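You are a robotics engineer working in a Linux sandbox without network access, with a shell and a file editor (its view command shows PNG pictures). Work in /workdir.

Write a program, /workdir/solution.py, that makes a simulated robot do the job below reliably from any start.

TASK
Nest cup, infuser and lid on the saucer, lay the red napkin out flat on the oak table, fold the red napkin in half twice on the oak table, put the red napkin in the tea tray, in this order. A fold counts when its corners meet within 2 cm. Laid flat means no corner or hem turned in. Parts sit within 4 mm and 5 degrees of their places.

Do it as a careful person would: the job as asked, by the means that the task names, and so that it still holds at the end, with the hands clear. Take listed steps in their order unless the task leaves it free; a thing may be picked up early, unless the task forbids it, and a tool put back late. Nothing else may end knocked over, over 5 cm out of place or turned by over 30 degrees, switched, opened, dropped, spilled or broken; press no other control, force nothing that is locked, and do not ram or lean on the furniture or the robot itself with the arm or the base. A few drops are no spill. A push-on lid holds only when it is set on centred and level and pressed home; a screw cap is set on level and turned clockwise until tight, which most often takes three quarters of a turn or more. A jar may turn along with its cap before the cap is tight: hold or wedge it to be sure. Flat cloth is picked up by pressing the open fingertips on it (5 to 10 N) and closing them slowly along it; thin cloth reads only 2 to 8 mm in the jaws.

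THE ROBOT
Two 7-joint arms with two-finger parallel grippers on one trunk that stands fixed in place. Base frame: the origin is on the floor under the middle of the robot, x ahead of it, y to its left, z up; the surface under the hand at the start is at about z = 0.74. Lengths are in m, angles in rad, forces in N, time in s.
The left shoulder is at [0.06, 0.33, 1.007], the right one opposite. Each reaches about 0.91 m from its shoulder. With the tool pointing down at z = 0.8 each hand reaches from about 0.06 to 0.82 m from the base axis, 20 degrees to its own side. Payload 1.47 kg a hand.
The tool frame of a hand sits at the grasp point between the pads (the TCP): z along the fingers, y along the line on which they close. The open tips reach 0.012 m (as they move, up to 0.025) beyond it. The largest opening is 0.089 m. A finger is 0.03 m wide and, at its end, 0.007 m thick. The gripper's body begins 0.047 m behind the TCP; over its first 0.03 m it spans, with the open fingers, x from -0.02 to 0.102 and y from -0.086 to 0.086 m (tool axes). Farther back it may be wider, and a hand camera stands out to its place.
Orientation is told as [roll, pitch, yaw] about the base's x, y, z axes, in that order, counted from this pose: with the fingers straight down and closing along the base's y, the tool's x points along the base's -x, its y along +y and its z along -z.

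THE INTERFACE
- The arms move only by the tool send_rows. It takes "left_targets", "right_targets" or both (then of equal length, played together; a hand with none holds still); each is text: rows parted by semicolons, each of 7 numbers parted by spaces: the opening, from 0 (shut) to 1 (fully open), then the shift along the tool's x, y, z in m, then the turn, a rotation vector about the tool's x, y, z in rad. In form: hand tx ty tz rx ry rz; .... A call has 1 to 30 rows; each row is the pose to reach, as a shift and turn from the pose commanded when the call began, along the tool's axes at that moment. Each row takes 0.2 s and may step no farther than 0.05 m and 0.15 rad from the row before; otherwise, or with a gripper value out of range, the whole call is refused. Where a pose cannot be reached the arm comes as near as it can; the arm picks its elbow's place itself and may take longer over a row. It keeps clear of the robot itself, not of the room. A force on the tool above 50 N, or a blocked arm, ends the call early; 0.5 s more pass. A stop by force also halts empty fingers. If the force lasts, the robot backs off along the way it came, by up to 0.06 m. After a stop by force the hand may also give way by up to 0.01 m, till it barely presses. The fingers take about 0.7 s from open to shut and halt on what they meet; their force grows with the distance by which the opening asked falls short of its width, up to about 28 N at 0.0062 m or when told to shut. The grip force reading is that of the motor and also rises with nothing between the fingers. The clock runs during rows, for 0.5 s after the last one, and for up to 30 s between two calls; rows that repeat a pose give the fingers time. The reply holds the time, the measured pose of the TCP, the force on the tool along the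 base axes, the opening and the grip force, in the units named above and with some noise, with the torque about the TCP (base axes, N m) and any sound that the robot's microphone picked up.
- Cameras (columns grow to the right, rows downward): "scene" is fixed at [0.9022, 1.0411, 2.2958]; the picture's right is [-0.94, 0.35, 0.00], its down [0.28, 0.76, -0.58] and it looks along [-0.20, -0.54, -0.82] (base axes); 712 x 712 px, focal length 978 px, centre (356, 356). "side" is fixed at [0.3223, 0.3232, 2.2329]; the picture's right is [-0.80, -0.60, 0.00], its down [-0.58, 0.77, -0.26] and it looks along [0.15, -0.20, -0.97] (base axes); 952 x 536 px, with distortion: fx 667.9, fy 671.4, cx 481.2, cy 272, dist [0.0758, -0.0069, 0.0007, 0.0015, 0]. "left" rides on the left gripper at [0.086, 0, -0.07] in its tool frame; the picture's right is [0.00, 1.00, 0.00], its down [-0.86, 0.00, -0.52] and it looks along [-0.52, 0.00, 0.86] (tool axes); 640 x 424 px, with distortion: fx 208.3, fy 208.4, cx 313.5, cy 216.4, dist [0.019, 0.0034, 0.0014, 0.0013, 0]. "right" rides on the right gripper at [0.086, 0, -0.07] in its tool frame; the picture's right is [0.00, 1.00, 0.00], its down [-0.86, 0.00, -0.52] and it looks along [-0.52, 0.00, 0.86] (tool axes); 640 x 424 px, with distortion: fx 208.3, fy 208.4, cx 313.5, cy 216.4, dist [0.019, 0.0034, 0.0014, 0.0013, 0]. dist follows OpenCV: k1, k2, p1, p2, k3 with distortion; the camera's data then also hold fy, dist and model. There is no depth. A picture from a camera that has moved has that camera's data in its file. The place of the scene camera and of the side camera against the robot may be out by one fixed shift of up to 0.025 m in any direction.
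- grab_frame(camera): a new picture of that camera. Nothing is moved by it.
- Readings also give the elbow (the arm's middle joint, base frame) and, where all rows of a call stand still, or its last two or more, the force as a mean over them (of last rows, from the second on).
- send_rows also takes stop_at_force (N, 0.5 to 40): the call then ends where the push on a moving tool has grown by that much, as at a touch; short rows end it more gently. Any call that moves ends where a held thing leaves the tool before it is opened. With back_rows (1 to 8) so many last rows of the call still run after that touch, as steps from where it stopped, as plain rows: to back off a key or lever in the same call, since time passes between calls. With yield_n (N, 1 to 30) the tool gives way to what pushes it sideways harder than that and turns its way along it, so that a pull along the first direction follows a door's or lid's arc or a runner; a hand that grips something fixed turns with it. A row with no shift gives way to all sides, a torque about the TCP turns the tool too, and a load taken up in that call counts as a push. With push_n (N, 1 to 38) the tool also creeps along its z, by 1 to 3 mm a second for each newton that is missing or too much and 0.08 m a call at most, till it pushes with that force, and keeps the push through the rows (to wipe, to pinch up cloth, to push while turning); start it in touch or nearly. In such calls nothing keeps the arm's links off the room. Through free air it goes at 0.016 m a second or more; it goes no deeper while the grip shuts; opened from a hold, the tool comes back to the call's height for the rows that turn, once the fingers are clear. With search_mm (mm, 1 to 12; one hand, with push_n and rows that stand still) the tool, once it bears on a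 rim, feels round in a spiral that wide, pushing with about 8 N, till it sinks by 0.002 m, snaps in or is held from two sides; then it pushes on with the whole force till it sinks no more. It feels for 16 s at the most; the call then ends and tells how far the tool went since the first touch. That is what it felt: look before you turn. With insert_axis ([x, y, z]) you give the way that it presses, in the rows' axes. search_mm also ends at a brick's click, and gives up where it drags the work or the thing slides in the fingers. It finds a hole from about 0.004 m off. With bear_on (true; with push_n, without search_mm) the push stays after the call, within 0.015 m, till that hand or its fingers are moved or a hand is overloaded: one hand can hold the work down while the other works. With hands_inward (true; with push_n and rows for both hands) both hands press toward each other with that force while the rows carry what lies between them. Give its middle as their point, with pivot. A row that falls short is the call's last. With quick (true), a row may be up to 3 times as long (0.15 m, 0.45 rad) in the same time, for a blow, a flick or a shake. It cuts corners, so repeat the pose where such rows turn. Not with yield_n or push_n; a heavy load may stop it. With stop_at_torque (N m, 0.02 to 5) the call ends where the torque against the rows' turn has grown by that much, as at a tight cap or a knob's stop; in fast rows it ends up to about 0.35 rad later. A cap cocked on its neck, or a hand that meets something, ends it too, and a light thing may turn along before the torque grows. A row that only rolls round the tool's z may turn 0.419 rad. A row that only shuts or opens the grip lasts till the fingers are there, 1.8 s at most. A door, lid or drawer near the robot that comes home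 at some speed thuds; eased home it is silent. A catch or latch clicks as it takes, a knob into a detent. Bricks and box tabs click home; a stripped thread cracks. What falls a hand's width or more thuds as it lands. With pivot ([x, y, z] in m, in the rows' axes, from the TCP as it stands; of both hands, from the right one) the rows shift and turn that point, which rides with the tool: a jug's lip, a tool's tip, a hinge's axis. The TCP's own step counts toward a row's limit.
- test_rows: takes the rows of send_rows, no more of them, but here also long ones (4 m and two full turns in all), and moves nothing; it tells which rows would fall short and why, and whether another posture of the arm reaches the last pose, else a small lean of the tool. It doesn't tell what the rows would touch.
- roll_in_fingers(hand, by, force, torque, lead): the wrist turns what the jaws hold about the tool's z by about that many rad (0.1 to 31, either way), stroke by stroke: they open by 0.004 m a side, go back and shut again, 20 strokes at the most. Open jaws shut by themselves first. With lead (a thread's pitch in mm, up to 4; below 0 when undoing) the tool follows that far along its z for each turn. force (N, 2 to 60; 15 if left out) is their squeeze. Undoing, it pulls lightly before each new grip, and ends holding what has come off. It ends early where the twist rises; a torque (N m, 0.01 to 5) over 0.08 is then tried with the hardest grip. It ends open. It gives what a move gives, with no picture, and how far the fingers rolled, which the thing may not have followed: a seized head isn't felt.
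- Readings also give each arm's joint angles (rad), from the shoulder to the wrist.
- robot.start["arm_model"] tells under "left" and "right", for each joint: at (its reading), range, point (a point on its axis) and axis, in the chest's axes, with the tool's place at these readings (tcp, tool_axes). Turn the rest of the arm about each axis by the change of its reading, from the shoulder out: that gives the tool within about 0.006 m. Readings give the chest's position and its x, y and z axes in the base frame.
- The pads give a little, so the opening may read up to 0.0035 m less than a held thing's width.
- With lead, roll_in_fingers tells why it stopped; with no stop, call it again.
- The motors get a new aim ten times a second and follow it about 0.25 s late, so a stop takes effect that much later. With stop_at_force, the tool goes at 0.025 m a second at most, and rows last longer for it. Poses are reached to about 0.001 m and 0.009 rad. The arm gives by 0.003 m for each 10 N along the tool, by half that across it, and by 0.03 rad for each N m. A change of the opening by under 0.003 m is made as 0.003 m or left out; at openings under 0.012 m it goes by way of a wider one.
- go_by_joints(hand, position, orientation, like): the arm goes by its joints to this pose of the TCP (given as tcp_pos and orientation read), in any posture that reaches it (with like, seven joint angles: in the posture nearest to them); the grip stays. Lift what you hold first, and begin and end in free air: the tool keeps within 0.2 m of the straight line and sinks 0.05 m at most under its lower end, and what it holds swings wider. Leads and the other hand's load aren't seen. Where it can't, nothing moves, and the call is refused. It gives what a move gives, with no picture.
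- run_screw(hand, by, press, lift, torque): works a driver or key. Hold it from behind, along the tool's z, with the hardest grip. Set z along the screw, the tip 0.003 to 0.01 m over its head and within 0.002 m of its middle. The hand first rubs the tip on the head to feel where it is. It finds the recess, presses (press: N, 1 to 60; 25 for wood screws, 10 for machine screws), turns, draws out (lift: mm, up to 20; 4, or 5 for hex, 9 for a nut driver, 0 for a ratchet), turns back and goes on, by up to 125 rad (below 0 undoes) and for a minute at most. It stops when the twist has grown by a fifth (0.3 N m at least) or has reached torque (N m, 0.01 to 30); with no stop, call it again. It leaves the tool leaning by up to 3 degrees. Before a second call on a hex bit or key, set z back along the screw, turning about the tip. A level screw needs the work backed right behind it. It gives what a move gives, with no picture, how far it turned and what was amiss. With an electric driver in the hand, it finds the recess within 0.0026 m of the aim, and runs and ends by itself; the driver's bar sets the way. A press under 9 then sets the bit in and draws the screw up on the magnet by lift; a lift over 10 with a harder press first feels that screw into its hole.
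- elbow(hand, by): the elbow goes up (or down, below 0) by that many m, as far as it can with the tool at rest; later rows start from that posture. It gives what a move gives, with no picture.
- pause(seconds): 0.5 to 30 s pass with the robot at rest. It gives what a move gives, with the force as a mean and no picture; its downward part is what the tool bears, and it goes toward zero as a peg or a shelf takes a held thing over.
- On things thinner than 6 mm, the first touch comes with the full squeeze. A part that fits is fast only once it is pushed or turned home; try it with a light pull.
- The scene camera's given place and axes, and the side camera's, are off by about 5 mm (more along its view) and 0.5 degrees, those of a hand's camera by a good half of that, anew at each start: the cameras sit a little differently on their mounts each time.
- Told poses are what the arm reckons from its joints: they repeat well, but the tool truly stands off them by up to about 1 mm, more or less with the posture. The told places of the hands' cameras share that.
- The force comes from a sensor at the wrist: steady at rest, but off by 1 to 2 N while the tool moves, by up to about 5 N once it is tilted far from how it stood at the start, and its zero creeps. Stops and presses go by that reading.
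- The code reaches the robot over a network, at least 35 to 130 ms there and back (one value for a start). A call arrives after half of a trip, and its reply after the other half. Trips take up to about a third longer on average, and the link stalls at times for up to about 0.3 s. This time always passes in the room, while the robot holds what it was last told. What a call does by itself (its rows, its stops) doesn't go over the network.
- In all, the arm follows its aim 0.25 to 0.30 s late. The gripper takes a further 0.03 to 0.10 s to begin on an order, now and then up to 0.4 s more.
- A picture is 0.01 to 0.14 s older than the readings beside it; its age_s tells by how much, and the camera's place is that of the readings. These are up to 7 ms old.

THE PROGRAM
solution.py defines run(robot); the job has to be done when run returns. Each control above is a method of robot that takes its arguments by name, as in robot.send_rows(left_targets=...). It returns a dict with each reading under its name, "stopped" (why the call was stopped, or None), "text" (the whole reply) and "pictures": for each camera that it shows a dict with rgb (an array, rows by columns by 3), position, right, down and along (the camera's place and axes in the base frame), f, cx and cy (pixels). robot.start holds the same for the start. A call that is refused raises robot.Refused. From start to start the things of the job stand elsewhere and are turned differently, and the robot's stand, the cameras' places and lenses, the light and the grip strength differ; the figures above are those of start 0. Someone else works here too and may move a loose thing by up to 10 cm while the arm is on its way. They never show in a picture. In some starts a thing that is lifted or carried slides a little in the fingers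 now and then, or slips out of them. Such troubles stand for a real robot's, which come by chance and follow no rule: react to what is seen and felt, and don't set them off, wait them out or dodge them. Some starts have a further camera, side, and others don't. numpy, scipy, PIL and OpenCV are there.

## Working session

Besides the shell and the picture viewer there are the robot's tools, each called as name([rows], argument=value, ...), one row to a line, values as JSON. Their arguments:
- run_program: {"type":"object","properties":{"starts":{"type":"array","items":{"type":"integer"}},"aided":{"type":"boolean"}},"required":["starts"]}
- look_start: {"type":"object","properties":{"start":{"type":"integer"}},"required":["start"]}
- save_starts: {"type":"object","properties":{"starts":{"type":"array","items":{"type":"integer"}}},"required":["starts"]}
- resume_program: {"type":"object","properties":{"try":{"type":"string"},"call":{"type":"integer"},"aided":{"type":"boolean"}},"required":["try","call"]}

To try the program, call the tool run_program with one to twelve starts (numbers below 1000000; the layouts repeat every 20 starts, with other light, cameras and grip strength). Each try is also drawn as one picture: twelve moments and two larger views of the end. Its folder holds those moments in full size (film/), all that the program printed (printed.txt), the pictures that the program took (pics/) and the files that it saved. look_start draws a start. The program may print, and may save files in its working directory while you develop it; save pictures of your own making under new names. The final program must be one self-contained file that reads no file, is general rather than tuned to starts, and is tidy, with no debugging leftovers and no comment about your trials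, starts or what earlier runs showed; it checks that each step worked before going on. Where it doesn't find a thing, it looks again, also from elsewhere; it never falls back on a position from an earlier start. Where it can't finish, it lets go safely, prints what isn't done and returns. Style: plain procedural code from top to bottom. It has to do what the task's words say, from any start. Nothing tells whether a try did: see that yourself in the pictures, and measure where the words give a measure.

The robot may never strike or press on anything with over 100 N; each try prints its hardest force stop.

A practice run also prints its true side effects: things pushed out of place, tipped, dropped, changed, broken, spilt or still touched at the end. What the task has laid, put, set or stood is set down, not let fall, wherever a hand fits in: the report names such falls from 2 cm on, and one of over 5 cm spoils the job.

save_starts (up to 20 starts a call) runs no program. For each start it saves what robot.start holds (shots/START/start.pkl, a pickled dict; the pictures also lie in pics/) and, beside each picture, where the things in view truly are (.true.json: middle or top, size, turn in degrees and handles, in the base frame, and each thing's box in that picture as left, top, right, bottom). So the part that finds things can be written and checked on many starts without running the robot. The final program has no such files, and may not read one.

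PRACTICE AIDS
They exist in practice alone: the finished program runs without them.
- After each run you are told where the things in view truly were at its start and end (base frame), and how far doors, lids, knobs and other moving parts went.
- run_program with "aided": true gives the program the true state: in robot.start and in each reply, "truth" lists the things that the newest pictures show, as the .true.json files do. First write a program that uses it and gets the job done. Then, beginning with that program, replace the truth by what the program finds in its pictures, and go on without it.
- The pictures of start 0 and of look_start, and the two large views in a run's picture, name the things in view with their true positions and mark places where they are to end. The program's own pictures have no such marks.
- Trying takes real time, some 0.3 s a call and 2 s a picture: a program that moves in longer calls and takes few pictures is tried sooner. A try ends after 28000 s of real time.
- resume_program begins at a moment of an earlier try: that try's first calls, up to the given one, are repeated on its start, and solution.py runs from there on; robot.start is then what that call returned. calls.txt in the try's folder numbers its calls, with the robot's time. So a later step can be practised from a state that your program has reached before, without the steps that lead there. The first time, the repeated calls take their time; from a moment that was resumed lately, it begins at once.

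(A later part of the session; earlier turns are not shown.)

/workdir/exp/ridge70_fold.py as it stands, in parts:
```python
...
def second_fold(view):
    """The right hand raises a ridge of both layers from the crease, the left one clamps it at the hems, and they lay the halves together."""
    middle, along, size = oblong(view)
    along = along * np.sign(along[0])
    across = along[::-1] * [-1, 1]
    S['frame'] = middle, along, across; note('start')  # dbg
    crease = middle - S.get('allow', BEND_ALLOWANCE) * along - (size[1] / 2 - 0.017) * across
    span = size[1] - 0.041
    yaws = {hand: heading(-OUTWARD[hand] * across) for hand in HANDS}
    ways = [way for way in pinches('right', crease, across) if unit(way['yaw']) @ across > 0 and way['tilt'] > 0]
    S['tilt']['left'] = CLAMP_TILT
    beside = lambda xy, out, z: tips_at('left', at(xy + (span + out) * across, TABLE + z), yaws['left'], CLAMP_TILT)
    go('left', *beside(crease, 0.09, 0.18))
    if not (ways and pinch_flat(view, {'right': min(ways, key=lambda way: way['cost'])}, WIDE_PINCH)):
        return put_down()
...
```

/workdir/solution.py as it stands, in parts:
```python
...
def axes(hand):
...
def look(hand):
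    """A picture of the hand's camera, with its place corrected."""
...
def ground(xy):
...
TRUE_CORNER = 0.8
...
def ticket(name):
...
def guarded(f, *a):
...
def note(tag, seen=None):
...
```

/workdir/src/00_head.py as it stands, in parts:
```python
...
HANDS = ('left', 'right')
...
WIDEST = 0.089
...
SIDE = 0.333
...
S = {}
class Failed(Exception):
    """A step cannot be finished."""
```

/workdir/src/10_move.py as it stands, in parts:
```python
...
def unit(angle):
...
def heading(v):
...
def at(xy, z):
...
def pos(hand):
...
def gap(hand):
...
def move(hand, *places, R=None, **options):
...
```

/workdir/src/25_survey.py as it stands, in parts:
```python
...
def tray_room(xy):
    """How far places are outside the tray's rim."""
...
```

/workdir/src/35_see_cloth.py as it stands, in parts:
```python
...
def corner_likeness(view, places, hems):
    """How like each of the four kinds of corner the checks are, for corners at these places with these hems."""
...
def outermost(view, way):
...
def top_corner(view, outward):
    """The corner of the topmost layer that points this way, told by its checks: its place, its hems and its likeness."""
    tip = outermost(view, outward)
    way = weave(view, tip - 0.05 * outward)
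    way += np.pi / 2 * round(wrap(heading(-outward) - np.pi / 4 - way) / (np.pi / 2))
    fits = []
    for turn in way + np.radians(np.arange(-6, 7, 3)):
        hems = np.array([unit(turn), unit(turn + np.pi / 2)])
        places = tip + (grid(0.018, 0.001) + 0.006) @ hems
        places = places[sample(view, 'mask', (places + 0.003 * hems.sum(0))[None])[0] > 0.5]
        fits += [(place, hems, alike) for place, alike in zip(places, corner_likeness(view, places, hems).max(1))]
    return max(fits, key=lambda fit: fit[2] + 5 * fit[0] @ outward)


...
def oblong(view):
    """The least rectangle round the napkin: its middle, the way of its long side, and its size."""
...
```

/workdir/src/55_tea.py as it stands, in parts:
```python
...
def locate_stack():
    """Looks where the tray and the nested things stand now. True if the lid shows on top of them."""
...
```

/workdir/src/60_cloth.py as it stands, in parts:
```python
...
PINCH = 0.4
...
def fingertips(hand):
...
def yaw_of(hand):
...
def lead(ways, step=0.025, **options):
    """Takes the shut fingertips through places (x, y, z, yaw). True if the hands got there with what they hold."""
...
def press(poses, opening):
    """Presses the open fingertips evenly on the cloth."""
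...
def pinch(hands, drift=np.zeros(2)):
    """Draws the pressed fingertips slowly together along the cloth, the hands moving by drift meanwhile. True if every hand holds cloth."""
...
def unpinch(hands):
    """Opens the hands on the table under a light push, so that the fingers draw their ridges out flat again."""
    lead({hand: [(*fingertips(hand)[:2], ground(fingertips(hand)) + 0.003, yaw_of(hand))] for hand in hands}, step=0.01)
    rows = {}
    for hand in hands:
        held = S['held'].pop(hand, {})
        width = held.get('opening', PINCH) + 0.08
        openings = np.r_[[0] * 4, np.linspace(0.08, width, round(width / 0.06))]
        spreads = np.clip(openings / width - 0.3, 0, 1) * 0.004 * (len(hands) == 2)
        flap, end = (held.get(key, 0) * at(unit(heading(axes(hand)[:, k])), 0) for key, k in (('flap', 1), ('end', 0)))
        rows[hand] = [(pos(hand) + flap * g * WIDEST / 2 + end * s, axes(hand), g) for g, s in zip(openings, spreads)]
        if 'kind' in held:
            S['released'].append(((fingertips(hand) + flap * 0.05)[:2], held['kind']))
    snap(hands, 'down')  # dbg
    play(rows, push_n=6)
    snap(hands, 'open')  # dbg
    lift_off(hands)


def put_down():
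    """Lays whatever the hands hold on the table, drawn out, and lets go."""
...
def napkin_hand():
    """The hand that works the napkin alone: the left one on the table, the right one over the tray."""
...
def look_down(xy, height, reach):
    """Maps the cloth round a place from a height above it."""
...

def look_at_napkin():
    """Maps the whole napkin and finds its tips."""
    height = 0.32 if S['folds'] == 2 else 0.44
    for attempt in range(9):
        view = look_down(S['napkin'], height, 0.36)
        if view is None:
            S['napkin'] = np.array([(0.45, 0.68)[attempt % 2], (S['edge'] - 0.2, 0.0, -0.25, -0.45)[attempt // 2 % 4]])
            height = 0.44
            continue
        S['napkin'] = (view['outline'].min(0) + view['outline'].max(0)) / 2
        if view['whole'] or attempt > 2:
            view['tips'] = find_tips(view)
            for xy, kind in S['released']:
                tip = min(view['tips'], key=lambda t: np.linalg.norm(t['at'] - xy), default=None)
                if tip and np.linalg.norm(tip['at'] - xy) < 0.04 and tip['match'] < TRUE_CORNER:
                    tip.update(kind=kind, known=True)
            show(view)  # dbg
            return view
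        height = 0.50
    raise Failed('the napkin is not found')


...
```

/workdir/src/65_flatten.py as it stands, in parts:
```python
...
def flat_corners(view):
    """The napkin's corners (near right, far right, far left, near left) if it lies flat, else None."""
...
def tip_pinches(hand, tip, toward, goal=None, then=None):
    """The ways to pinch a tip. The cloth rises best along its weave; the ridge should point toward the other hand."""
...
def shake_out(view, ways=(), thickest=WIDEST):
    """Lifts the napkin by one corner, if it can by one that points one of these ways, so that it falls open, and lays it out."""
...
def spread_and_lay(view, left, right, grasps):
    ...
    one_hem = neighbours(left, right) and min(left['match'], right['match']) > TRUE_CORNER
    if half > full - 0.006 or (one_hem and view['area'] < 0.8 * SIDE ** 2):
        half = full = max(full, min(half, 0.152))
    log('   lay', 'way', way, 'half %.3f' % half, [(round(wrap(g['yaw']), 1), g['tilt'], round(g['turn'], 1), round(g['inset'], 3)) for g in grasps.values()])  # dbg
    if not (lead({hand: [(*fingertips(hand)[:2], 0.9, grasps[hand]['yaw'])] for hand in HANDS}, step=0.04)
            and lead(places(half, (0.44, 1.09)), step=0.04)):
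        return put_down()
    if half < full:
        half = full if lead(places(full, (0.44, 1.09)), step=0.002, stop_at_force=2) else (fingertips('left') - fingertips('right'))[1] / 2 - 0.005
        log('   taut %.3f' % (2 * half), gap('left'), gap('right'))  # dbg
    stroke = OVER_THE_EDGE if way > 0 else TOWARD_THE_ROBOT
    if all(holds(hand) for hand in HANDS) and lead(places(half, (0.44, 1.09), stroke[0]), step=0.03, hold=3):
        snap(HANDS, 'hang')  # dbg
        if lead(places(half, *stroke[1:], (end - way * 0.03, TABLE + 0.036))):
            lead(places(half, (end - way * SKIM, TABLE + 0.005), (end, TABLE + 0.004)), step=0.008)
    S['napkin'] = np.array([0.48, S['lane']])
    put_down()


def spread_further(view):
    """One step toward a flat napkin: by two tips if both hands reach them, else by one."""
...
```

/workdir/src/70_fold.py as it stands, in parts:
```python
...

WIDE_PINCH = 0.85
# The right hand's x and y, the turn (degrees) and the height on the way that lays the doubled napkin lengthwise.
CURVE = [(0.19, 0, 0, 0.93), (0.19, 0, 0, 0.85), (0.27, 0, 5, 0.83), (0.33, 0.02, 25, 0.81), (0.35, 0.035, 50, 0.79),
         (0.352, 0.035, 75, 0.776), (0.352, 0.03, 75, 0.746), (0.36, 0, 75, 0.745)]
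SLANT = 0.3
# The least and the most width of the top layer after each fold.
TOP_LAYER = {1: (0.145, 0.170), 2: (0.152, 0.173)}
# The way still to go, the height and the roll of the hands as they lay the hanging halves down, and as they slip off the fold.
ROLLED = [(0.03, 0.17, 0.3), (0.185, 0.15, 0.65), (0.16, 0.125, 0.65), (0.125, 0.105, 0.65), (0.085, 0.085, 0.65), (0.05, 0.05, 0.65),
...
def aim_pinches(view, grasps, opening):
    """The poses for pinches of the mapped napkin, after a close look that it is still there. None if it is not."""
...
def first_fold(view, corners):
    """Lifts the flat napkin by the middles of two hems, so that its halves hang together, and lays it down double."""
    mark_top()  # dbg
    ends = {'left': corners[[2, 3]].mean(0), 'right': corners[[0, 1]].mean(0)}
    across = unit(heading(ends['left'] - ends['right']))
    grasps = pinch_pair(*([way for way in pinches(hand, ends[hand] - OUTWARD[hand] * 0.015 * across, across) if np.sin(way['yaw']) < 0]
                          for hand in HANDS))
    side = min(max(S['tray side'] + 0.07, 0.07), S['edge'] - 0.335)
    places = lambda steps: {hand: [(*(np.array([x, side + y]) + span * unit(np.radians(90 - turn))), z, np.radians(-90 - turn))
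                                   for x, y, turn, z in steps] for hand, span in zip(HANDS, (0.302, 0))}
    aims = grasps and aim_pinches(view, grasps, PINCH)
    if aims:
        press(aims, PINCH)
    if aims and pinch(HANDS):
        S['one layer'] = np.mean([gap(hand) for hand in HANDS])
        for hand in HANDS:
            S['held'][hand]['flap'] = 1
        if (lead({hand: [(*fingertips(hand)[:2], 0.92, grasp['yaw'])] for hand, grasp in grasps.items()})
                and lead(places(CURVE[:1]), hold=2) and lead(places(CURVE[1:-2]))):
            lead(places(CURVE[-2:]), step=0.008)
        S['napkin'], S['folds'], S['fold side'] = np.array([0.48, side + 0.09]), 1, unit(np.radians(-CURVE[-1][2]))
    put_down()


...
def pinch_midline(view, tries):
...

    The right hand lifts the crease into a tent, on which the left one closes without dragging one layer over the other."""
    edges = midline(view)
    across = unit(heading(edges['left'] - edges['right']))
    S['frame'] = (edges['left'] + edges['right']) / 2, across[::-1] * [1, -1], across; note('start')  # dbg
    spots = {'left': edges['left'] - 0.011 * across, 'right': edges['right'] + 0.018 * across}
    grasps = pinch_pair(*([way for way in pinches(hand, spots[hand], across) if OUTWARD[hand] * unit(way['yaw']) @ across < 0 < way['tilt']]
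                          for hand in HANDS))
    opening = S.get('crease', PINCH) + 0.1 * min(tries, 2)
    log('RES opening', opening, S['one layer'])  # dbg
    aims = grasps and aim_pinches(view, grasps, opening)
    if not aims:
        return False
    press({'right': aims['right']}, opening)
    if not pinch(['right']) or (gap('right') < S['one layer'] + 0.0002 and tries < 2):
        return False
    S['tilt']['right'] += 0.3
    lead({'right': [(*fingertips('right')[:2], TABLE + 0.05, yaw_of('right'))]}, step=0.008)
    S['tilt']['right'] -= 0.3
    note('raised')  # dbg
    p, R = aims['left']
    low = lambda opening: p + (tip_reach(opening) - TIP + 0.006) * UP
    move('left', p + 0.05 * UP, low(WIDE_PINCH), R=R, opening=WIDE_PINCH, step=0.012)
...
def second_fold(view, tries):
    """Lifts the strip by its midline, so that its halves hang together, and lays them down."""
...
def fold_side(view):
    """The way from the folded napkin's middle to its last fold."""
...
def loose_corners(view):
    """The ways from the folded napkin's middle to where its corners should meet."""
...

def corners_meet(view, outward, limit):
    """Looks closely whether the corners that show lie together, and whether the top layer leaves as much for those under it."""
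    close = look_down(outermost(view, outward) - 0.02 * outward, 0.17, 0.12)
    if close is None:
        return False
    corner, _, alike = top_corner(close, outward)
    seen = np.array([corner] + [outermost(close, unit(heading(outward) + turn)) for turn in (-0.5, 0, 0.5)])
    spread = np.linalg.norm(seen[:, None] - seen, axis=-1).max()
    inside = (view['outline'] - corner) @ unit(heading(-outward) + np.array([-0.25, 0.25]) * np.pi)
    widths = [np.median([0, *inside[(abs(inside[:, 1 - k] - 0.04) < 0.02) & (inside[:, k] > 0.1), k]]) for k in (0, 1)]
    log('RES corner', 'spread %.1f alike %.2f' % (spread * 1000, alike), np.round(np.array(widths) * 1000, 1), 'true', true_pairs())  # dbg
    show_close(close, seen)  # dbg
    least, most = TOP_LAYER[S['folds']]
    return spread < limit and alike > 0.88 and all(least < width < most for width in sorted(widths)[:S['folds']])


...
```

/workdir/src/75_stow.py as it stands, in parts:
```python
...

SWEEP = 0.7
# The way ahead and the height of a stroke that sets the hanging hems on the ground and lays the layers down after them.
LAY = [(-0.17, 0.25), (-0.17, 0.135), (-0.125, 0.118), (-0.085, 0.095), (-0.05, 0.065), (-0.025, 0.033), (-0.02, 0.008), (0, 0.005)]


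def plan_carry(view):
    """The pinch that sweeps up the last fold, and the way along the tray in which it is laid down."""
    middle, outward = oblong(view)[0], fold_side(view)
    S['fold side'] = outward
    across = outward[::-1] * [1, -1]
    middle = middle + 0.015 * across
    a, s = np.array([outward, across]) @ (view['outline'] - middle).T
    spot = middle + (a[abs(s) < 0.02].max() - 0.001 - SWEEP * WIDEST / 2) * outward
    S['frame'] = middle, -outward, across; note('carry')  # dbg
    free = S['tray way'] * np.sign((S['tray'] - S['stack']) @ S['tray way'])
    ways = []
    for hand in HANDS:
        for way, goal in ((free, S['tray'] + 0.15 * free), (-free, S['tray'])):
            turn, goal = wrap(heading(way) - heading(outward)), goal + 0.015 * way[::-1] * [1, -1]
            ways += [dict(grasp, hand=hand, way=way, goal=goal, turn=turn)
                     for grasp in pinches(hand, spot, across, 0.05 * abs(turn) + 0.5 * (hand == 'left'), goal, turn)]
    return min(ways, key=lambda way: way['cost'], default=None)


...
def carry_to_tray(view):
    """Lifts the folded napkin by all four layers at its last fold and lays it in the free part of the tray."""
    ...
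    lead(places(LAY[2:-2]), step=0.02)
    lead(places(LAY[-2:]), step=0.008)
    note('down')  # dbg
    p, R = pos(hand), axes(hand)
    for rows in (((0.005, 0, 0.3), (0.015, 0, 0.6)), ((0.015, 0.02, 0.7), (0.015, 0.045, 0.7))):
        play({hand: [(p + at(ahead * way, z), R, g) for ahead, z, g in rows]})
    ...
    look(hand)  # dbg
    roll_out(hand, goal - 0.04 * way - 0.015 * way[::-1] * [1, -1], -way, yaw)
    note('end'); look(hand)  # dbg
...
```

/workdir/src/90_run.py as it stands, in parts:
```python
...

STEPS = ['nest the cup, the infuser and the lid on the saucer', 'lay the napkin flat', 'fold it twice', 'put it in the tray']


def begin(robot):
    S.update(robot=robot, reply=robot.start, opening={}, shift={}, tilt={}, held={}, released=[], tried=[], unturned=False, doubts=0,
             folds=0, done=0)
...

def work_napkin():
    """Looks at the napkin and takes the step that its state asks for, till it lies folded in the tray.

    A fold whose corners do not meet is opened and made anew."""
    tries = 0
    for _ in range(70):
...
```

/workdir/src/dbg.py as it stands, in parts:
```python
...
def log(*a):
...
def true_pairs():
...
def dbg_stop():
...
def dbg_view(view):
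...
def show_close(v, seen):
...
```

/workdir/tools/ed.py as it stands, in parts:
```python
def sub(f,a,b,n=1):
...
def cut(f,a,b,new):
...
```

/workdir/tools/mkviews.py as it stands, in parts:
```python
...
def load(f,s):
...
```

View /workdir/view/m.png

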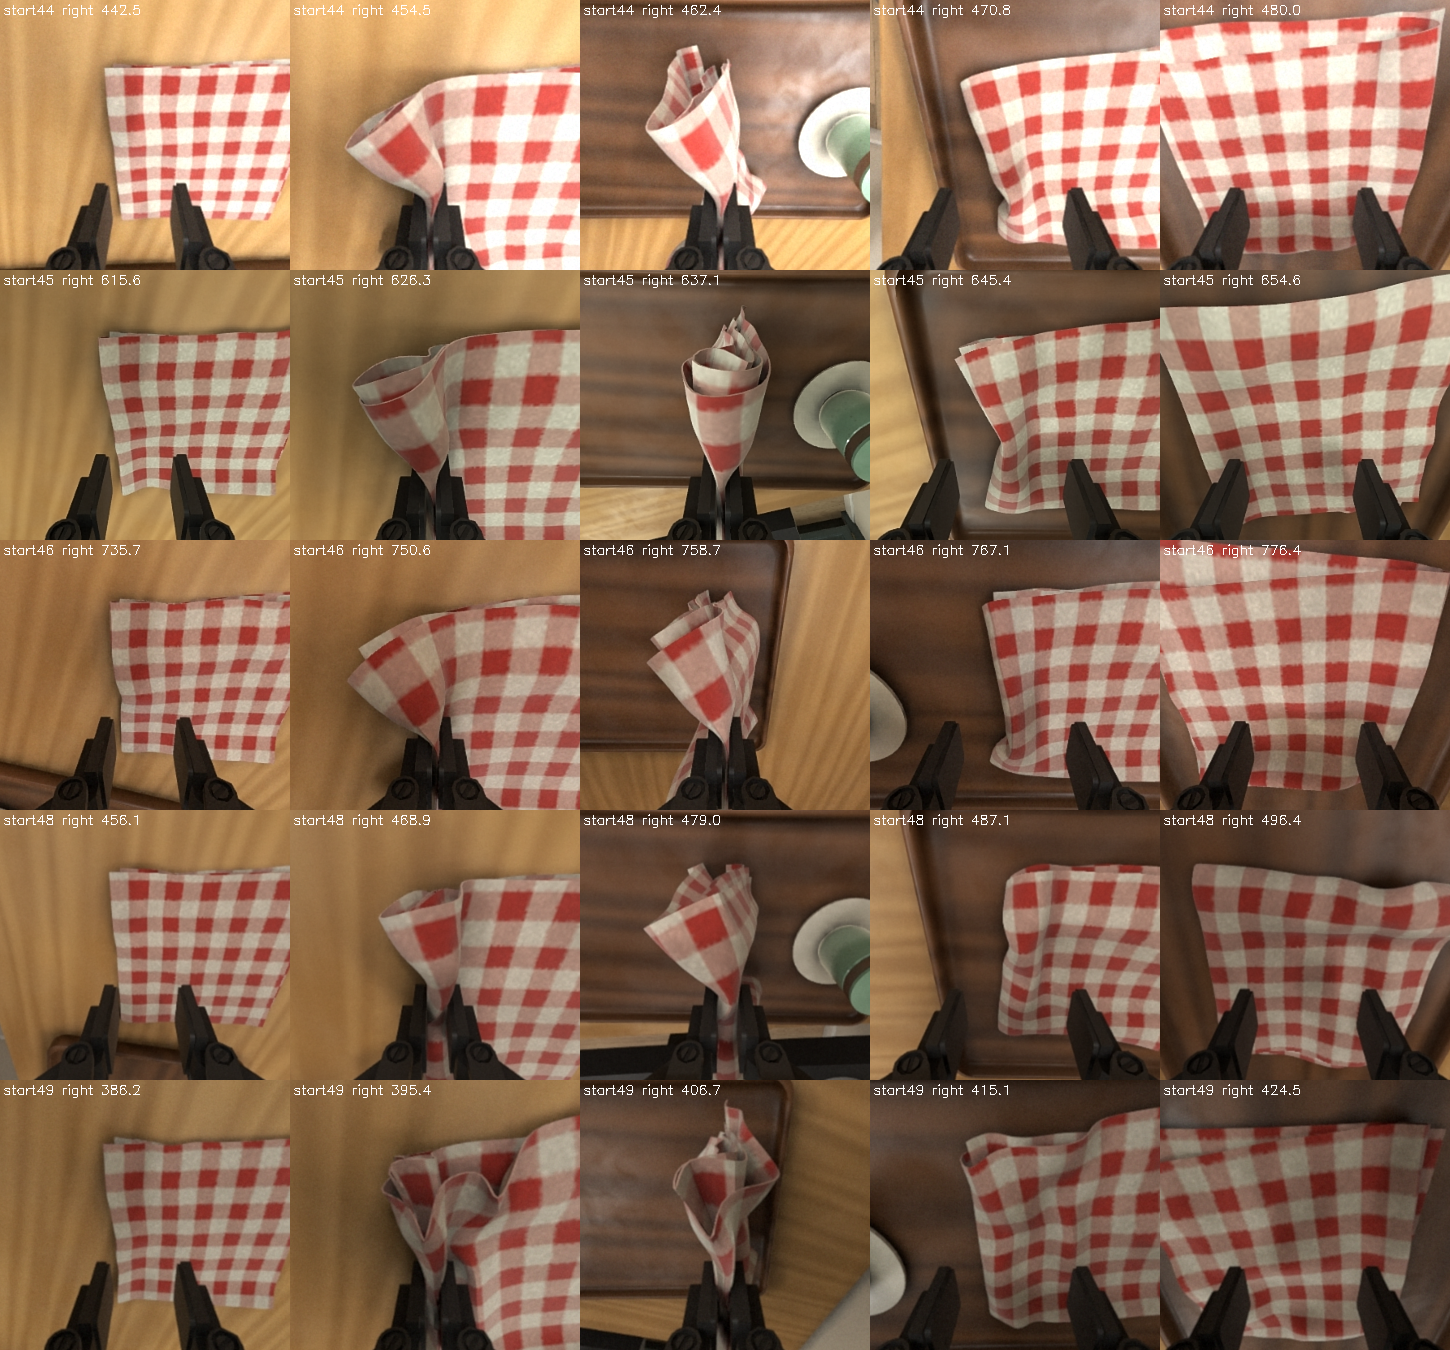

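```bash
cd /workdir; cp -r src src_bak_0025; cat > /tmp/fit.py <<'E'
import glob,pickle,re,numpy as np,cv2
exec(''.join(open(f).read() for f in sorted(glob.glob('/workdir/src/[0-9]*.py'))))
for r in sorted(glob.glob('/workdir/runs/205_*'))+['/workdir/runs/200_start31']:
    L=open(r+'/log.txt').read().splitlines()
    views=[pickle.load(open(f,'rb')) for f in sorted(glob.glob(r+'/view*.pkl'))]
    for i,l in enumerate(L):
        m=re.search(r'RES folded\? 2 \[([\d.]+) +([\d.]+) *\]',l)
        if not m: continue
        c=[x for x in L[i+1:i+4] if 'RES corner' in x]
        if not c: continue
        sp,al,w0,w1,tr=re.search(r'spread ([\d.]+) alike ([\d.]+) \[ *([\d.]+) +([\d.]+) *\] true \[.* ([\d.]+)\]',c[0]).groups()
        for v,folds,fs,*_ in views:
            size=oblong(v)[2]
            if folds==2 and abs(size[0]-float(m[1]))<1e-4 and abs(size[1]-float(m[2]))<1e-4:
                S['fold side']=fs; way=fold_side(v)
                la=np.ptp(v['outline']@way)*1000; lc=np.ptp(v['outline']@(way[::-1]*[1,-1]))*1000
                w0,w1=float(w0),float(w1)
                h=np.hypot(max(la+w0-329,0),max(w1-161,0))
                print(r[-11:],'along %.1f across %.1f'%(la,lc),w0,w1,'spread',sp,'hid %.1f'%h,'short %.1f'%(319-2*w0),'=> %.1f'%max(h,float(sp),319-2*w0),'true',tr); break
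E
python /tmp/fit.py; cat tools/ed.py; cat tools/mk.sh; ls runs/205_start56
```

```text
205_start41 along 177.8 across 180.6 170.6 138.9 spread 33.1 hid 19.4 short -22.2 => 33.1 true 30.
205_start44 along 178.5 across 170.0 164.8 163.0 spread 13.9 hid 14.4 short -10.6 => 14.4 true 13.
205_start44 along 175.0 across 166.9 151.4 159.0 spread 16.1 hid 0.0 short 16.2 => 16.2 true 16.
205_start45 along 180.9 across 174.9 165.9 170.5 spread 9.3 hid 20.2 short -12.8 => 20.2 true 19.
205_start45 along 173.4 across 170.1 158.3 168.0 spread 16.6 hid 7.5 short 2.4 => 16.6 true 19.
205_start46 along 178.3 across 176.8 167.7 172.7 spread 14.6 hid 20.6 short -16.4 => 20.6 true 20.
205_start48 along 176.7 across 173.9 166.8 161.7 spread 12.5 hid 14.5 short -14.6 => 14.5 true 13.
205_start48 along 172.4 across 165.6 148.7 160.5 spread 13.5 hid 0.0 short 21.6 => 21.6 true 71.
205_start49 along 175.1 across 173.4 166.4 169.2 spread 7.7 hid 14.9 short -13.8 => 14.9 true 16.
205_start49 along 175.8 across 174.2 154.6 152.8 spread 29.7 hid 1.4 short 9.8 => 29.7 true 27.
205_start50 along 177.3 across 178.8 166.5 158.4 spread 16.1 hid 14.8 short -14.0 => 16.1 true 16.
205_start52 along 178.3 across 180.5 164.4 174.6 spread 8.1 hid 19.3 short -9.8 => 19.3 true 22.
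205_start53 along 180.5 across 173.4 167.0 170.4 spread 22.4 hid 20.7 short -15.0 => 22.4 true 23.
205_start56 along 175.7 across 173.7 150.8 153.2 spread 21.4 hid 0.0 short 17.4 => 21.4 true 24.
200_start31 along 177.3 across 174.7 167.1 169.9 spread 13.2 hid 17.8 short -15.2 => 17.8 true 13.
def sub(f,a,b,n=1):
    f='/workdir/src/'+f; s=open(f).read(); assert s.count(a)>=1,(f,a); open(f,'w').write(s.replace(a,b) if n==0 else s.replace(a,b,n))
def cut(f,a,b,new):
    f='/workdir/src/'+f; s=open(f).read(); i=s.index(a); j=s.index(b,i) if b else len(s); open(f,'w').write(s[:i]+new+s[j:])
#!/bin/bash
cd /workdir; cat "$@" > solution.py; python3 -m py_compile solution.py && echo built
c01.jpg
c02.jpg
c03.jpg
calls.txt
film
film.png
log.txt
pics
printed.txt
shots.txt
solution.py
v01.jpg
v02.jpg
v03.jpg
v04.jpg
v05.jpg
v06.jpg
v07.jpg
v08.jpg
v09.jpg
v10.jpg
v11.jpg
v12.jpg
view01.pkl
view02.pkl
view03.pkl
view04.pkl
view05.pkl
view06.pkl
view07.pkl
view08.pkl
view09.pkl
view10.pkl
view11.pkl
view12.pkl
```

```bash
cd /workdir; PYTHONPATH=tools python - <<'E'
from ed import *
cut('70_fold.py','def corners_meet(',None,'''def hidden_mismatch(view, to_fold, to_side):
    """How far the corners under the top layer must be off, for the cloth that this layer takes from its corner to the folds."""
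    if S['folds'] == 1:
        return abs(2 * min(to_fold, to_side) - 0.32)
    length = np.ptp(view['outline'] @ fold_side(view))
    return max(np.hypot(max(length + to_fold - 0.329, 0), max(to_side - 0.161, 0)), 0.319 - 2 * to_fold)


def corner_mismatch(view, outward):
    """Looks closely how far apart the corners lie that should meet this way."""
    close = look_down(outermost(view, outward) - 0.02 * outward, 0.17, 0.12)
    if close is None:
        return np.inf
    corner, alike = top_corner(close, outward)
    seen = np.array([corner] + [outermost(close, unit(heading(outward) + turn)) for turn in (-0.5, 0, 0.5)])
    apart = np.linalg.norm(seen[:, None] - seen, axis=-1).max()
    inside = (view['outline'] - corner) @ unit(heading(-outward) + np.array([-0.25, 0.25]) * np.pi)
    widths = [np.median([0, *inside[(abs(inside[:, 1 - k] - 0.04) < 0.02) & (inside[:, k] > 0.1), k]]) for k in (0, 1)]
    log('RES corner', 'spread %.1f alike %.2f hidden %.1f length %.1f' % (apart * 1000, alike, 1000 * hidden_mismatch(view, *widths), 1000 * np.ptp(view['outline'] @ fold_side(view))), np.round(np.array(widths) * 1000, 1), 'true', true_pairs())  # dbg
    show_close(close, seen)  # dbg
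    return max(apart, hidden_mismatch(view, *widths)) if alike > 0.88 else np.inf


def fold_mismatch(view):
    """How far apart the corners of the folded napkin lie at the worst. Endless if it has not the shape that its folds should give it."""
    size = oblong(view)[2]
    log('RES folded?', S['folds'], size, 'fill %.3f' % (view['area'] / size.prod()), 'true', true_pairs())  # dbg
    if np.abs(size - [SIDE / S['folds'] + 0.008, SIDE / 2 + 0.008]).max() > 0.017 or view['area'] < 0.86 * size.prod():
        return np.inf
    mismatch = max(corner_mismatch(view, outward) for outward in loose_corners(view))
    move(napkin_hand(), at(pos(napkin_hand()), 0.97))
    return mismatch
''')
cut('70_fold.py','# The least and the most width','# The way still to go','')
sub('70_fold.py',"opening = S.get('crease', PINCH) + 0.1 * min(tries, 2)","opening = 0.46 + 0.08 * min(tries, 2)")
sub('70_fold.py',"(gap('right') < S['one layer'] + 0.0002 and tries < 2)","(gap('right') < TWO_LAYERS and tries < 2)")
sub('70_fold.py',"    log('RES opening', opening, S['one layer'])  # dbg\n","")
sub('70_fold.py',"        S['one layer'] = np.mean([gap(hand) for hand in HANDS])\n","")
sub('70_fold.py',"WIDE_PINCH = 0.85\n","WIDE_PINCH = 0.85\nTWO_LAYERS = 0.00245\n")
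sub('35_see_cloth.py',"told by its checks: its place, its hems and its likeness.","told by its checks, and how like a corner it is.")
sub('35_see_cloth.py',"fits += [(place, hems, alike) for place, alike in zip(places, corner_likeness(view, places, hems).max(1))]","fits += zip(places, corner_likeness(view, places, hems).max(1))")
sub('35_see_cloth.py',"key=lambda fit: fit[2] + 5 * fit[0] @ outward","key=lambda fit: fit[1] + 5 * fit[0] @ outward")
sub('65_flatten.py',"[1] / 2 - 0.005","[1] / 2 - 0.01")
sub('75_stow.py',"SWEEP = 0.7\n","SWEEP = 0.7\n# How far from the fold's middle toward the hems the hand pinches, and how far outside the fold its outer finger comes down.\nASIDE, LANDING = 0.015, -0.001\n")
sub('75_stow.py',"[(-0.17, 0.25), (-0.17, 0.135), (-0.125, 0.118)","[(-0.215, 0.28), (-0.215, 0.165), (-0.125, 0.12)")
sub('75_stow.py',"middle + 0.015 * across","middle + ASIDE * across")
sub('75_stow.py',".max() - 0.001 - SWEEP",".max() + LANDING - SWEEP")
sub('75_stow.py',"goal + 0.015 * way[::-1]","goal + ASIDE * way[::-1]")
sub('75_stow.py',"- 0.015 * way[::-1] * [1, -1], -way","- ASIDE * way[::-1] * [1, -1], -way")
cut('90_run.py','def work_napkin','def run','''def tolerance():
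    """The mismatch of corners that is let pass: well under what is asked while there is time to fold anew, later more."""
    return np.interp(S['reply']['time'] / PATIENCE, [0.3, 0.7, 0.8, 0.85], [0.0175, CORNERS_MEET, CORNERS_MEET, 0.04])


def work_napkin():
    """Looks at the napkin and takes the step that its state asks for, till it lies folded in the tray.

    A fold whose corners do not meet is opened and made anew."""
    tries, worst = 0, 0.0
    while S['reply']['time'] < PATIENCE:
        if dbg_stop(): raise Failed('time')  # dbg
        view, folds = look_at_napkin(), S['folds']
        dbg_view(view)  # dbg
        mismatch = fold_mismatch(view) if folds else 0.0
        worst = max(worst, mismatch) if folds else 0.0
        if folds == 0:
            corners = flat_corners(view)
            S['done'] = 1 if corners is None else 2
            if corners is None:
                spread_further(view)
            else:
                first_fold(view, corners)
        elif tries > 3 or mismatch > tolerance():
            S['done'] = 1
            shake_out(view, loose_corners(view), 0.003 if tries < 2 else WIDEST)
        elif folds == 1:
            second_fold(view, tries)
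        elif tray_room(view['outline']).max() > -0.008:
            S['done'] = 3
            locate_stack()
            carry_to_tray(view)
        else:
            S['done'] = 4
            return worst
        tries = tries + 1 if S['folds'] == folds else 0
    raise Failed('the napkin does not come to lie as it should')


''')
sub('90_run.py',"'put it in the tray']\n","'put it in the tray']\nCORNERS_MEET = 0.02\n# The time on the robot's clock after which it gives up.\nPATIENCE = 6000\n")
sub('90_run.py',"""        work_napkin()
        if not locate_stack():
            raise Failed('the lid does not show on the nested things any more')
        print('Done.')
""","""        mismatch = work_napkin()
        if not locate_stack():
            raise Failed('the lid does not show on the nested things any more')
        print('Done.' if mismatch <= CORNERS_MEET else "Not done: the napkin's corners do not meet within 2 cm.")
""")
E
grep -n "one layer\|top_corner\|is_folded" src/*.py; grep -hE "shake|pinched" runs/205_start4[4589]/log.txt | grep -A1 shake | cut -c1-80
```

```text
src/35_see_cloth.py:119:def top_corner(view, outward):
src/70_fold.py:69:    The right hand lifts the crease into a tent, on which the left one closes without dragging one layer over the other."""
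src/70_fold.py:173:    corner, alike = top_corner(close, outward)
 494.1 1278 shake right [ 0.5236 -0.095 ] 0.5
 506.6 1339    pinched [0.0022]
--
 664.8 1686 shake right [ 0.5389 -0.4511] 0.73
 678.3 1726    pinched [0.0019]
--
 506.7 1338 shake right [ 0.5198 -0.1574] 0.5
 524.8 1420    pinched [0.0013]
 547.7 1471 shake right [0.443  0.2167] 0.67
 569.7 1542    pinched [0.0029]
--
 435.9 1143 shake right [ 0.5911 -0.5137] 0.49
 446.9 1186    pinched [0.002]
```

```bash
cd /workdir; python tools/mont.py view/m.png 6 300 runs/205_start42/v0[5-9].jpg runs/205_start42/v1*.jpg runs/205_start47/v*.jpg
```

```text
(no output)
```

View /workdir/view/m.png

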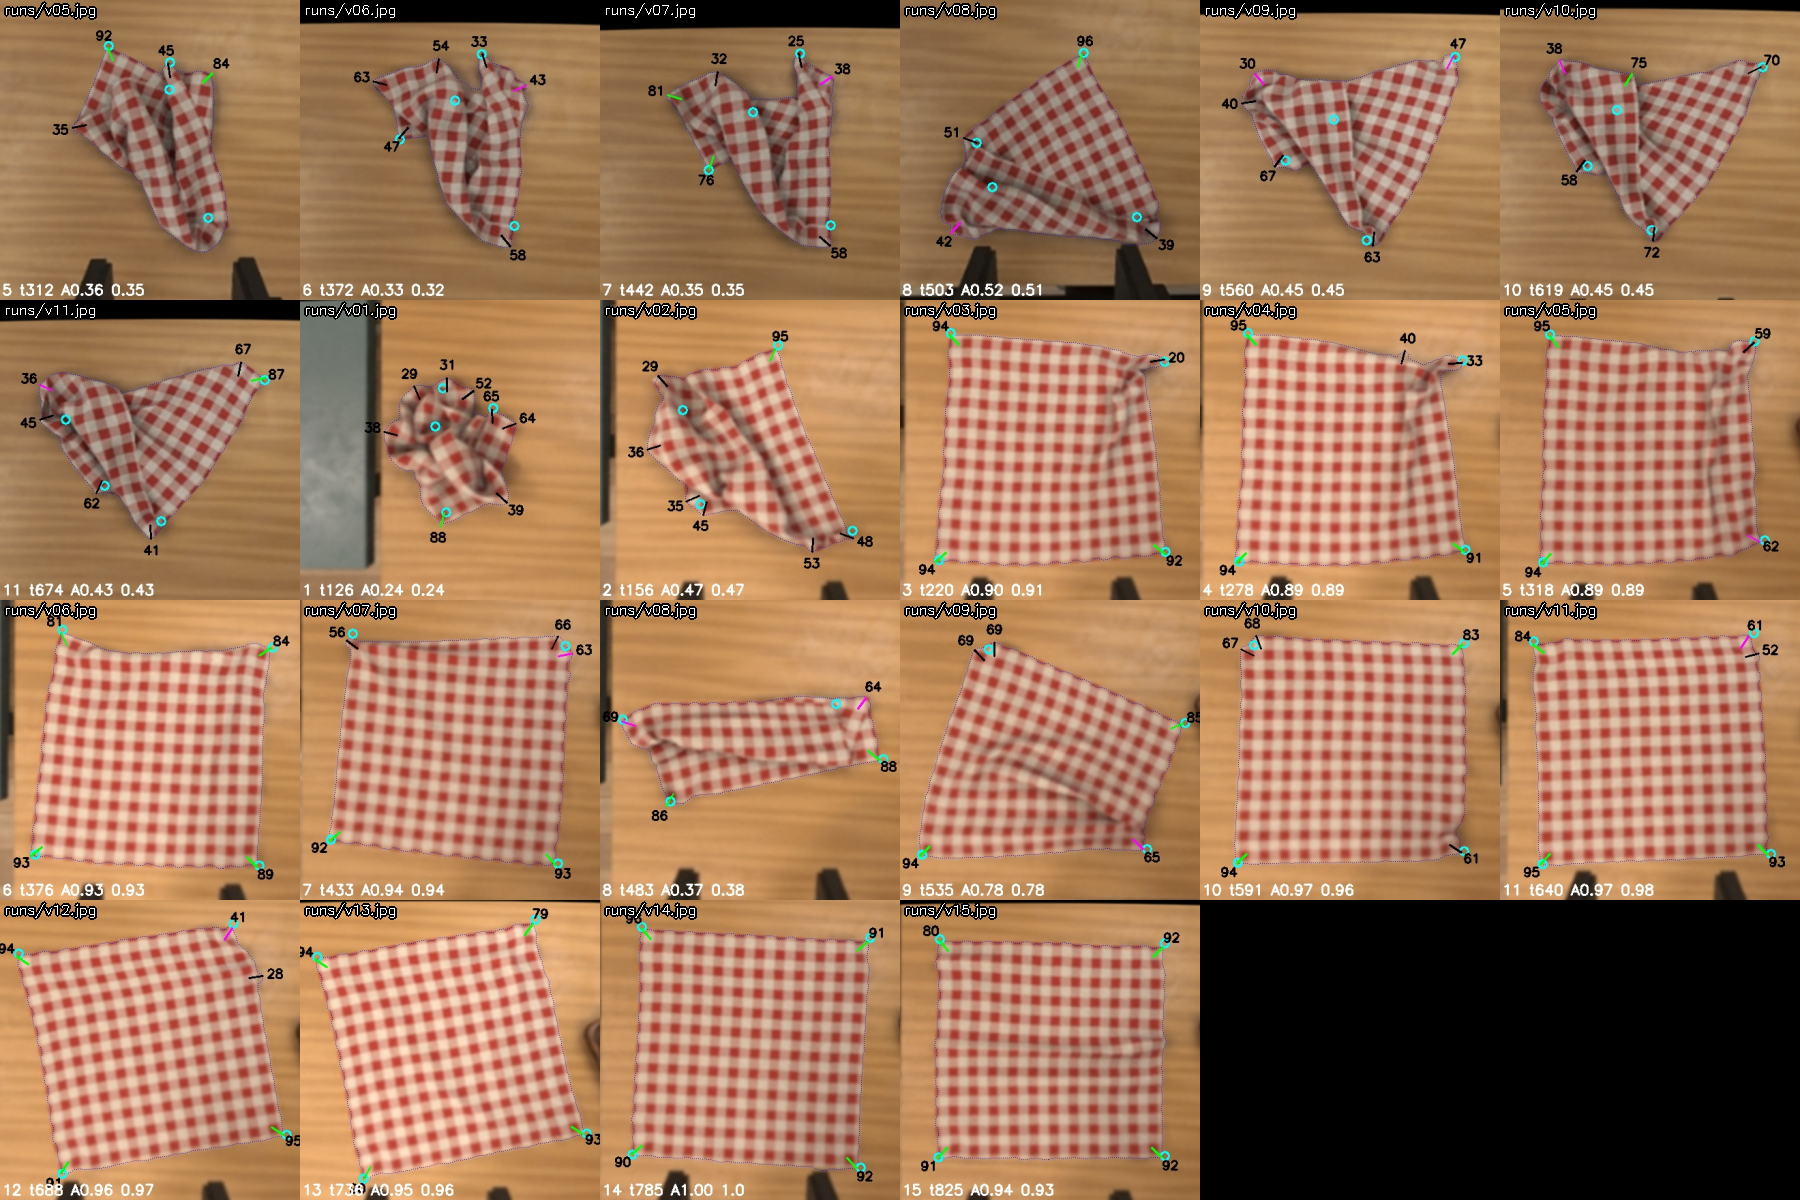

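```bash
cd /workdir; PYTHONPATH=tools python - <<'E'
from ed import *
sub('60_cloth.py',"""        if 'kind' in held:
            S['released'].append(((fingertips(hand) + flap * 0.05)[:2], held['kind']))
""","""        S['released'].append(((fingertips(hand) + flap * 0.05)[:2], held.get('kind')))
""")
sub('60_cloth.py',"""            for xy, kind in S['released']:
                tip = min(view['tips'], key=lambda t: np.linalg.norm(t['at'] - xy), default=None)
                if tip and np.linalg.norm(tip['at'] - xy) < 0.04 and tip['match'] < TRUE_CORNER:
                    tip.update(kind=kind, known=True)
""","""            recall_tips(view)
""")
sub('60_cloth.py',"def look_at_napkin():",'''def recall_tips(view):
    """Marks the tips that the hands have just let go: as the corners they were, or as of no use if the heap opened no further."""
    no_gain = view['area'] < min(S.pop('area', -1) + 0.006, 0.7 * SIDE ** 2)
    for xy, kind in S['released']:
        tip = min(view['tips'], key=lambda t: np.linalg.norm(t['at'] - xy), default=None)
        if tip and np.linalg.norm(tip['at'] - xy) < 0.04 and tip['match'] < TRUE_CORNER:
            if no_gain:
                tip['match'] -= 0.3
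            elif kind is not None:
                tip.update(kind=kind, known=True)


def look_at_napkin():''')
sub('65_flatten.py',"    S['napkin'] = np.array([0.48, S['lane']])\n","    S['napkin'], S['area'] = np.array([0.48, S['lane']]), view['area']\n")
sub('70_fold.py',"    close = look_down(outermost(view, outward) - 0.02 * outward, 0.17, 0.12)\n","    close = look_down(outermost(view, outward) - 0.02 * outward, 0.17, 0.12)\n")
sub('70_fold.py',"    inside = (view['outline'] - corner) @","    view['top corner'], view['lag'] = corner, seen[1:].mean(0) - corner\n    inside = (view['outline'] - corner) @")
s=open('/workdir/src/75_stow.py').read().rstrip('\n')
s+='''


def draw_top_layer(view):
    """Pinches the top layer at its corner, which lags behind the others, and draws it out over them."""
    hand, inward = napkin_hand(), -loose_corners(view)[0]
    ways = tip_pinches(hand, {'at': view['top corner'], 'in': inward, 'match': 1.0}, inward - fold_side(view))
    grasp = min(ways, key=lambda way: way['cost'], default=None)
    aims = grasp and aim_pinches(view, {hand: grasp}, PINCH)
    if aims:
        log('   draw', hand, view['lag'] * 1000, round(grasp['cost'], 2), grasp['tilt'], grasp['inset'])  # dbg
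        press(aims, PINCH)
        if pinch([hand]) and gap(hand) < ONE_LAYER:
            note('top pinched'); look(hand)  # dbg
            goal = fingertips(hand)[:2] + view['lag'] - 0.01 * grasp['flap'] * unit(heading(axes(hand)[:, 1]))
            lead({hand: [(*goal, ground(goal) + 0.025, yaw_of(hand))]}, step=0.008)
            note('top drawn'); look(hand)  # dbg
    put_down()
'''
open('/workdir/src/75_stow.py','w').write(s+'\n')
sub('70_fold.py',"TWO_LAYERS = 0.00245\n","# The most that the jaws read on a ridge of one layer, and the least on a ridge of two.\nONE_LAYER, TWO_LAYERS = 0.003, 0.00245\n")
sub('90_run.py',"0.003 if tries < 2","ONE_LAYER if tries < 2")
E
cat > exp/w5.py <<'E'

def step5(st):
    global ASIDE, LANDING
    view, folds = look_at_napkin(), S['folds']
    dbg_view(view)
    mismatch = fold_mismatch(view) if folds else 0.0
    stowed = tray_room(view['outline']).max() < -0.008
    true = true_pairs()[-1 if folds == 2 else 1] if folds else 0
    if folds:
        log('RES verdict folds', folds, 'stowed', stowed, 'mismatch %.1f' % (mismatch * 1000), 'true', true, 'lag', np.round(view.get('lag', np.zeros(2)) * 1000), 'tries', st['tries'], 'repairs', st['repairs'])
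    if folds == 2:
        f = fold_side(view); S['frame'] = oblong(view)[0], -f, f[::-1] * [1, -1]; note('state')
    if folds == 0:
        st['repairs'] = st['shakes'] = 0
        corners = flat_corners(view)
        spread_further(view) if corners is None else first_fold(view, corners)
    elif folds == 1 and st['tries'] <= 3 and mismatch < 0.02 and not st['shakes']:
        second_fold(view, st['tries'])
    elif folds == 2 and not st['shakes'] and not stowed and st['tries'] < 3 and true <= 32 and np.isfinite(mismatch):
        k = ticket('b206')
        ASIDE, LANDING = (0.015, 0.04)[k % 2], (-0.002, 0.003)[k // 2 % 2]
        log('RES variant', ASIDE, LANDING)
        locate_stack()
        carry_to_tray(view)
    elif folds == 2 and not st['shakes'] and np.isfinite(mismatch) and np.linalg.norm(view['lag']) > 0.009 and (st['repairs'] == 0 or (st['repairs'] == 1 and mismatch > 0.0175)):
        st['repairs'] += 1
        draw_top_layer(view)
    else:
        st['shakes'] += 1
        shake_out(view, loose_corners(view), ONE_LAYER if st['shakes'] < 3 else WIDEST)
    st['tries'] = st['tries'] + 1 if S['folds'] == folds else 0

def work_napkin():
    st = dict(tries=0, repairs=0, shakes=0); crashes = 0
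    while not dbg_stop():
        try:
            step5(st)
        except (Failed, S['robot'].Refused):
            raise
        except Exception:
            log('CRASH', traceback.format_exc()); crashes += 1; st['shakes'] += 1
            put_down()
            if crashes > 5: break
    raise Failed('time')

whole = run
def run(robot):
    S['cap'] = 3900
    guarded(whole, robot)
E
rm -rf /tmp/tk_b206*; tools/b.sh exp/w5.py; python - <<'E'
import glob,pickle,numpy as np
src=open('/workdir/solution.py').read(); G={}; exec(src,G); globals().update({k:v for k,v in G.items() if not k.startswith('__')})
for r in ('205_start44','205_start45','205_start48','205_start49'):
    for f in sorted(glob.glob('/workdir/runs/%s/view*.pkl'%r)):
        v,folds,fs,S['stack'],S['tray'],S['tray way']=pickle.load(open(f,'rb'))
        if folds!=2: continue
        S.update(folds=2,napkin=v['middle']); S['fold side']=fs
        out=loose_corners(v)[0]; c=outermost(v,out)+0.012*fold_side(v)
        ways=tip_pinches(napkin_hand(),{'at':c,'in':-out,'match':1.0},-out-fold_side(v))
        g=min(ways,key=lambda w:w['cost'],default=None)
        print(r,napkin_hand(),len(ways),g and (round(g['cost'],2),g['tilt'],g['inset'],g['flap']*unit(heading(g['pose'][1][:,1])),fold_side(v)), hidden_mismatch(v,0.16,0.165))
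        S.update(released=[(v['tips'][0]['at'],1),(v['tips'][1]['at'],None)]); recall_tips(v)
E
```

```text
built
205_start44 left 21 (np.float64(0.08), 0, 0.013, array([0.9701, 0.2425]), array([-0.9701, -0.2425])) 0.010313526404333685
205_start44 right 7 (np.float64(0.6), 0, 0.051000000000000004, array([-0.4008,  0.9162]), array([-0.9162, -0.4008])) 0.0071995029364659395
205_start45 left 21 (np.float64(0.08), 0, 0.013, array([0.9613, 0.2757]), array([-0.9613, -0.2757])) 0.012554310731506218
205_start45 right 20 (np.float64(0.01), 0, 0.013, array([-0.2756, -0.9613]), array([0.2756, 0.9613])) 0.005910450684857484
205_start48 left 21 (np.float64(0.12), 0, 0.013, array([0.9941, 0.1088]), array([-0.9941, -0.1088])) 0.008699087725451485
205_start48 right 17 (np.float64(0.05), 0, 0.013, array([-0.1626, -0.9867]), array([0.1626, 0.9867])) 0.005256060706119578
205_start49 left 21 (np.float64(0.08), 0, 0.013, array([0.9638, 0.2666]), array([-0.9638, -0.2666])) 0.00728241359754301
205_start49 right 21 (np.float64(0.05), 0, 0.013, array([ 0.3566, -0.9343]), array([-0.3566,  0.9343])) 0.007906023348657485
```

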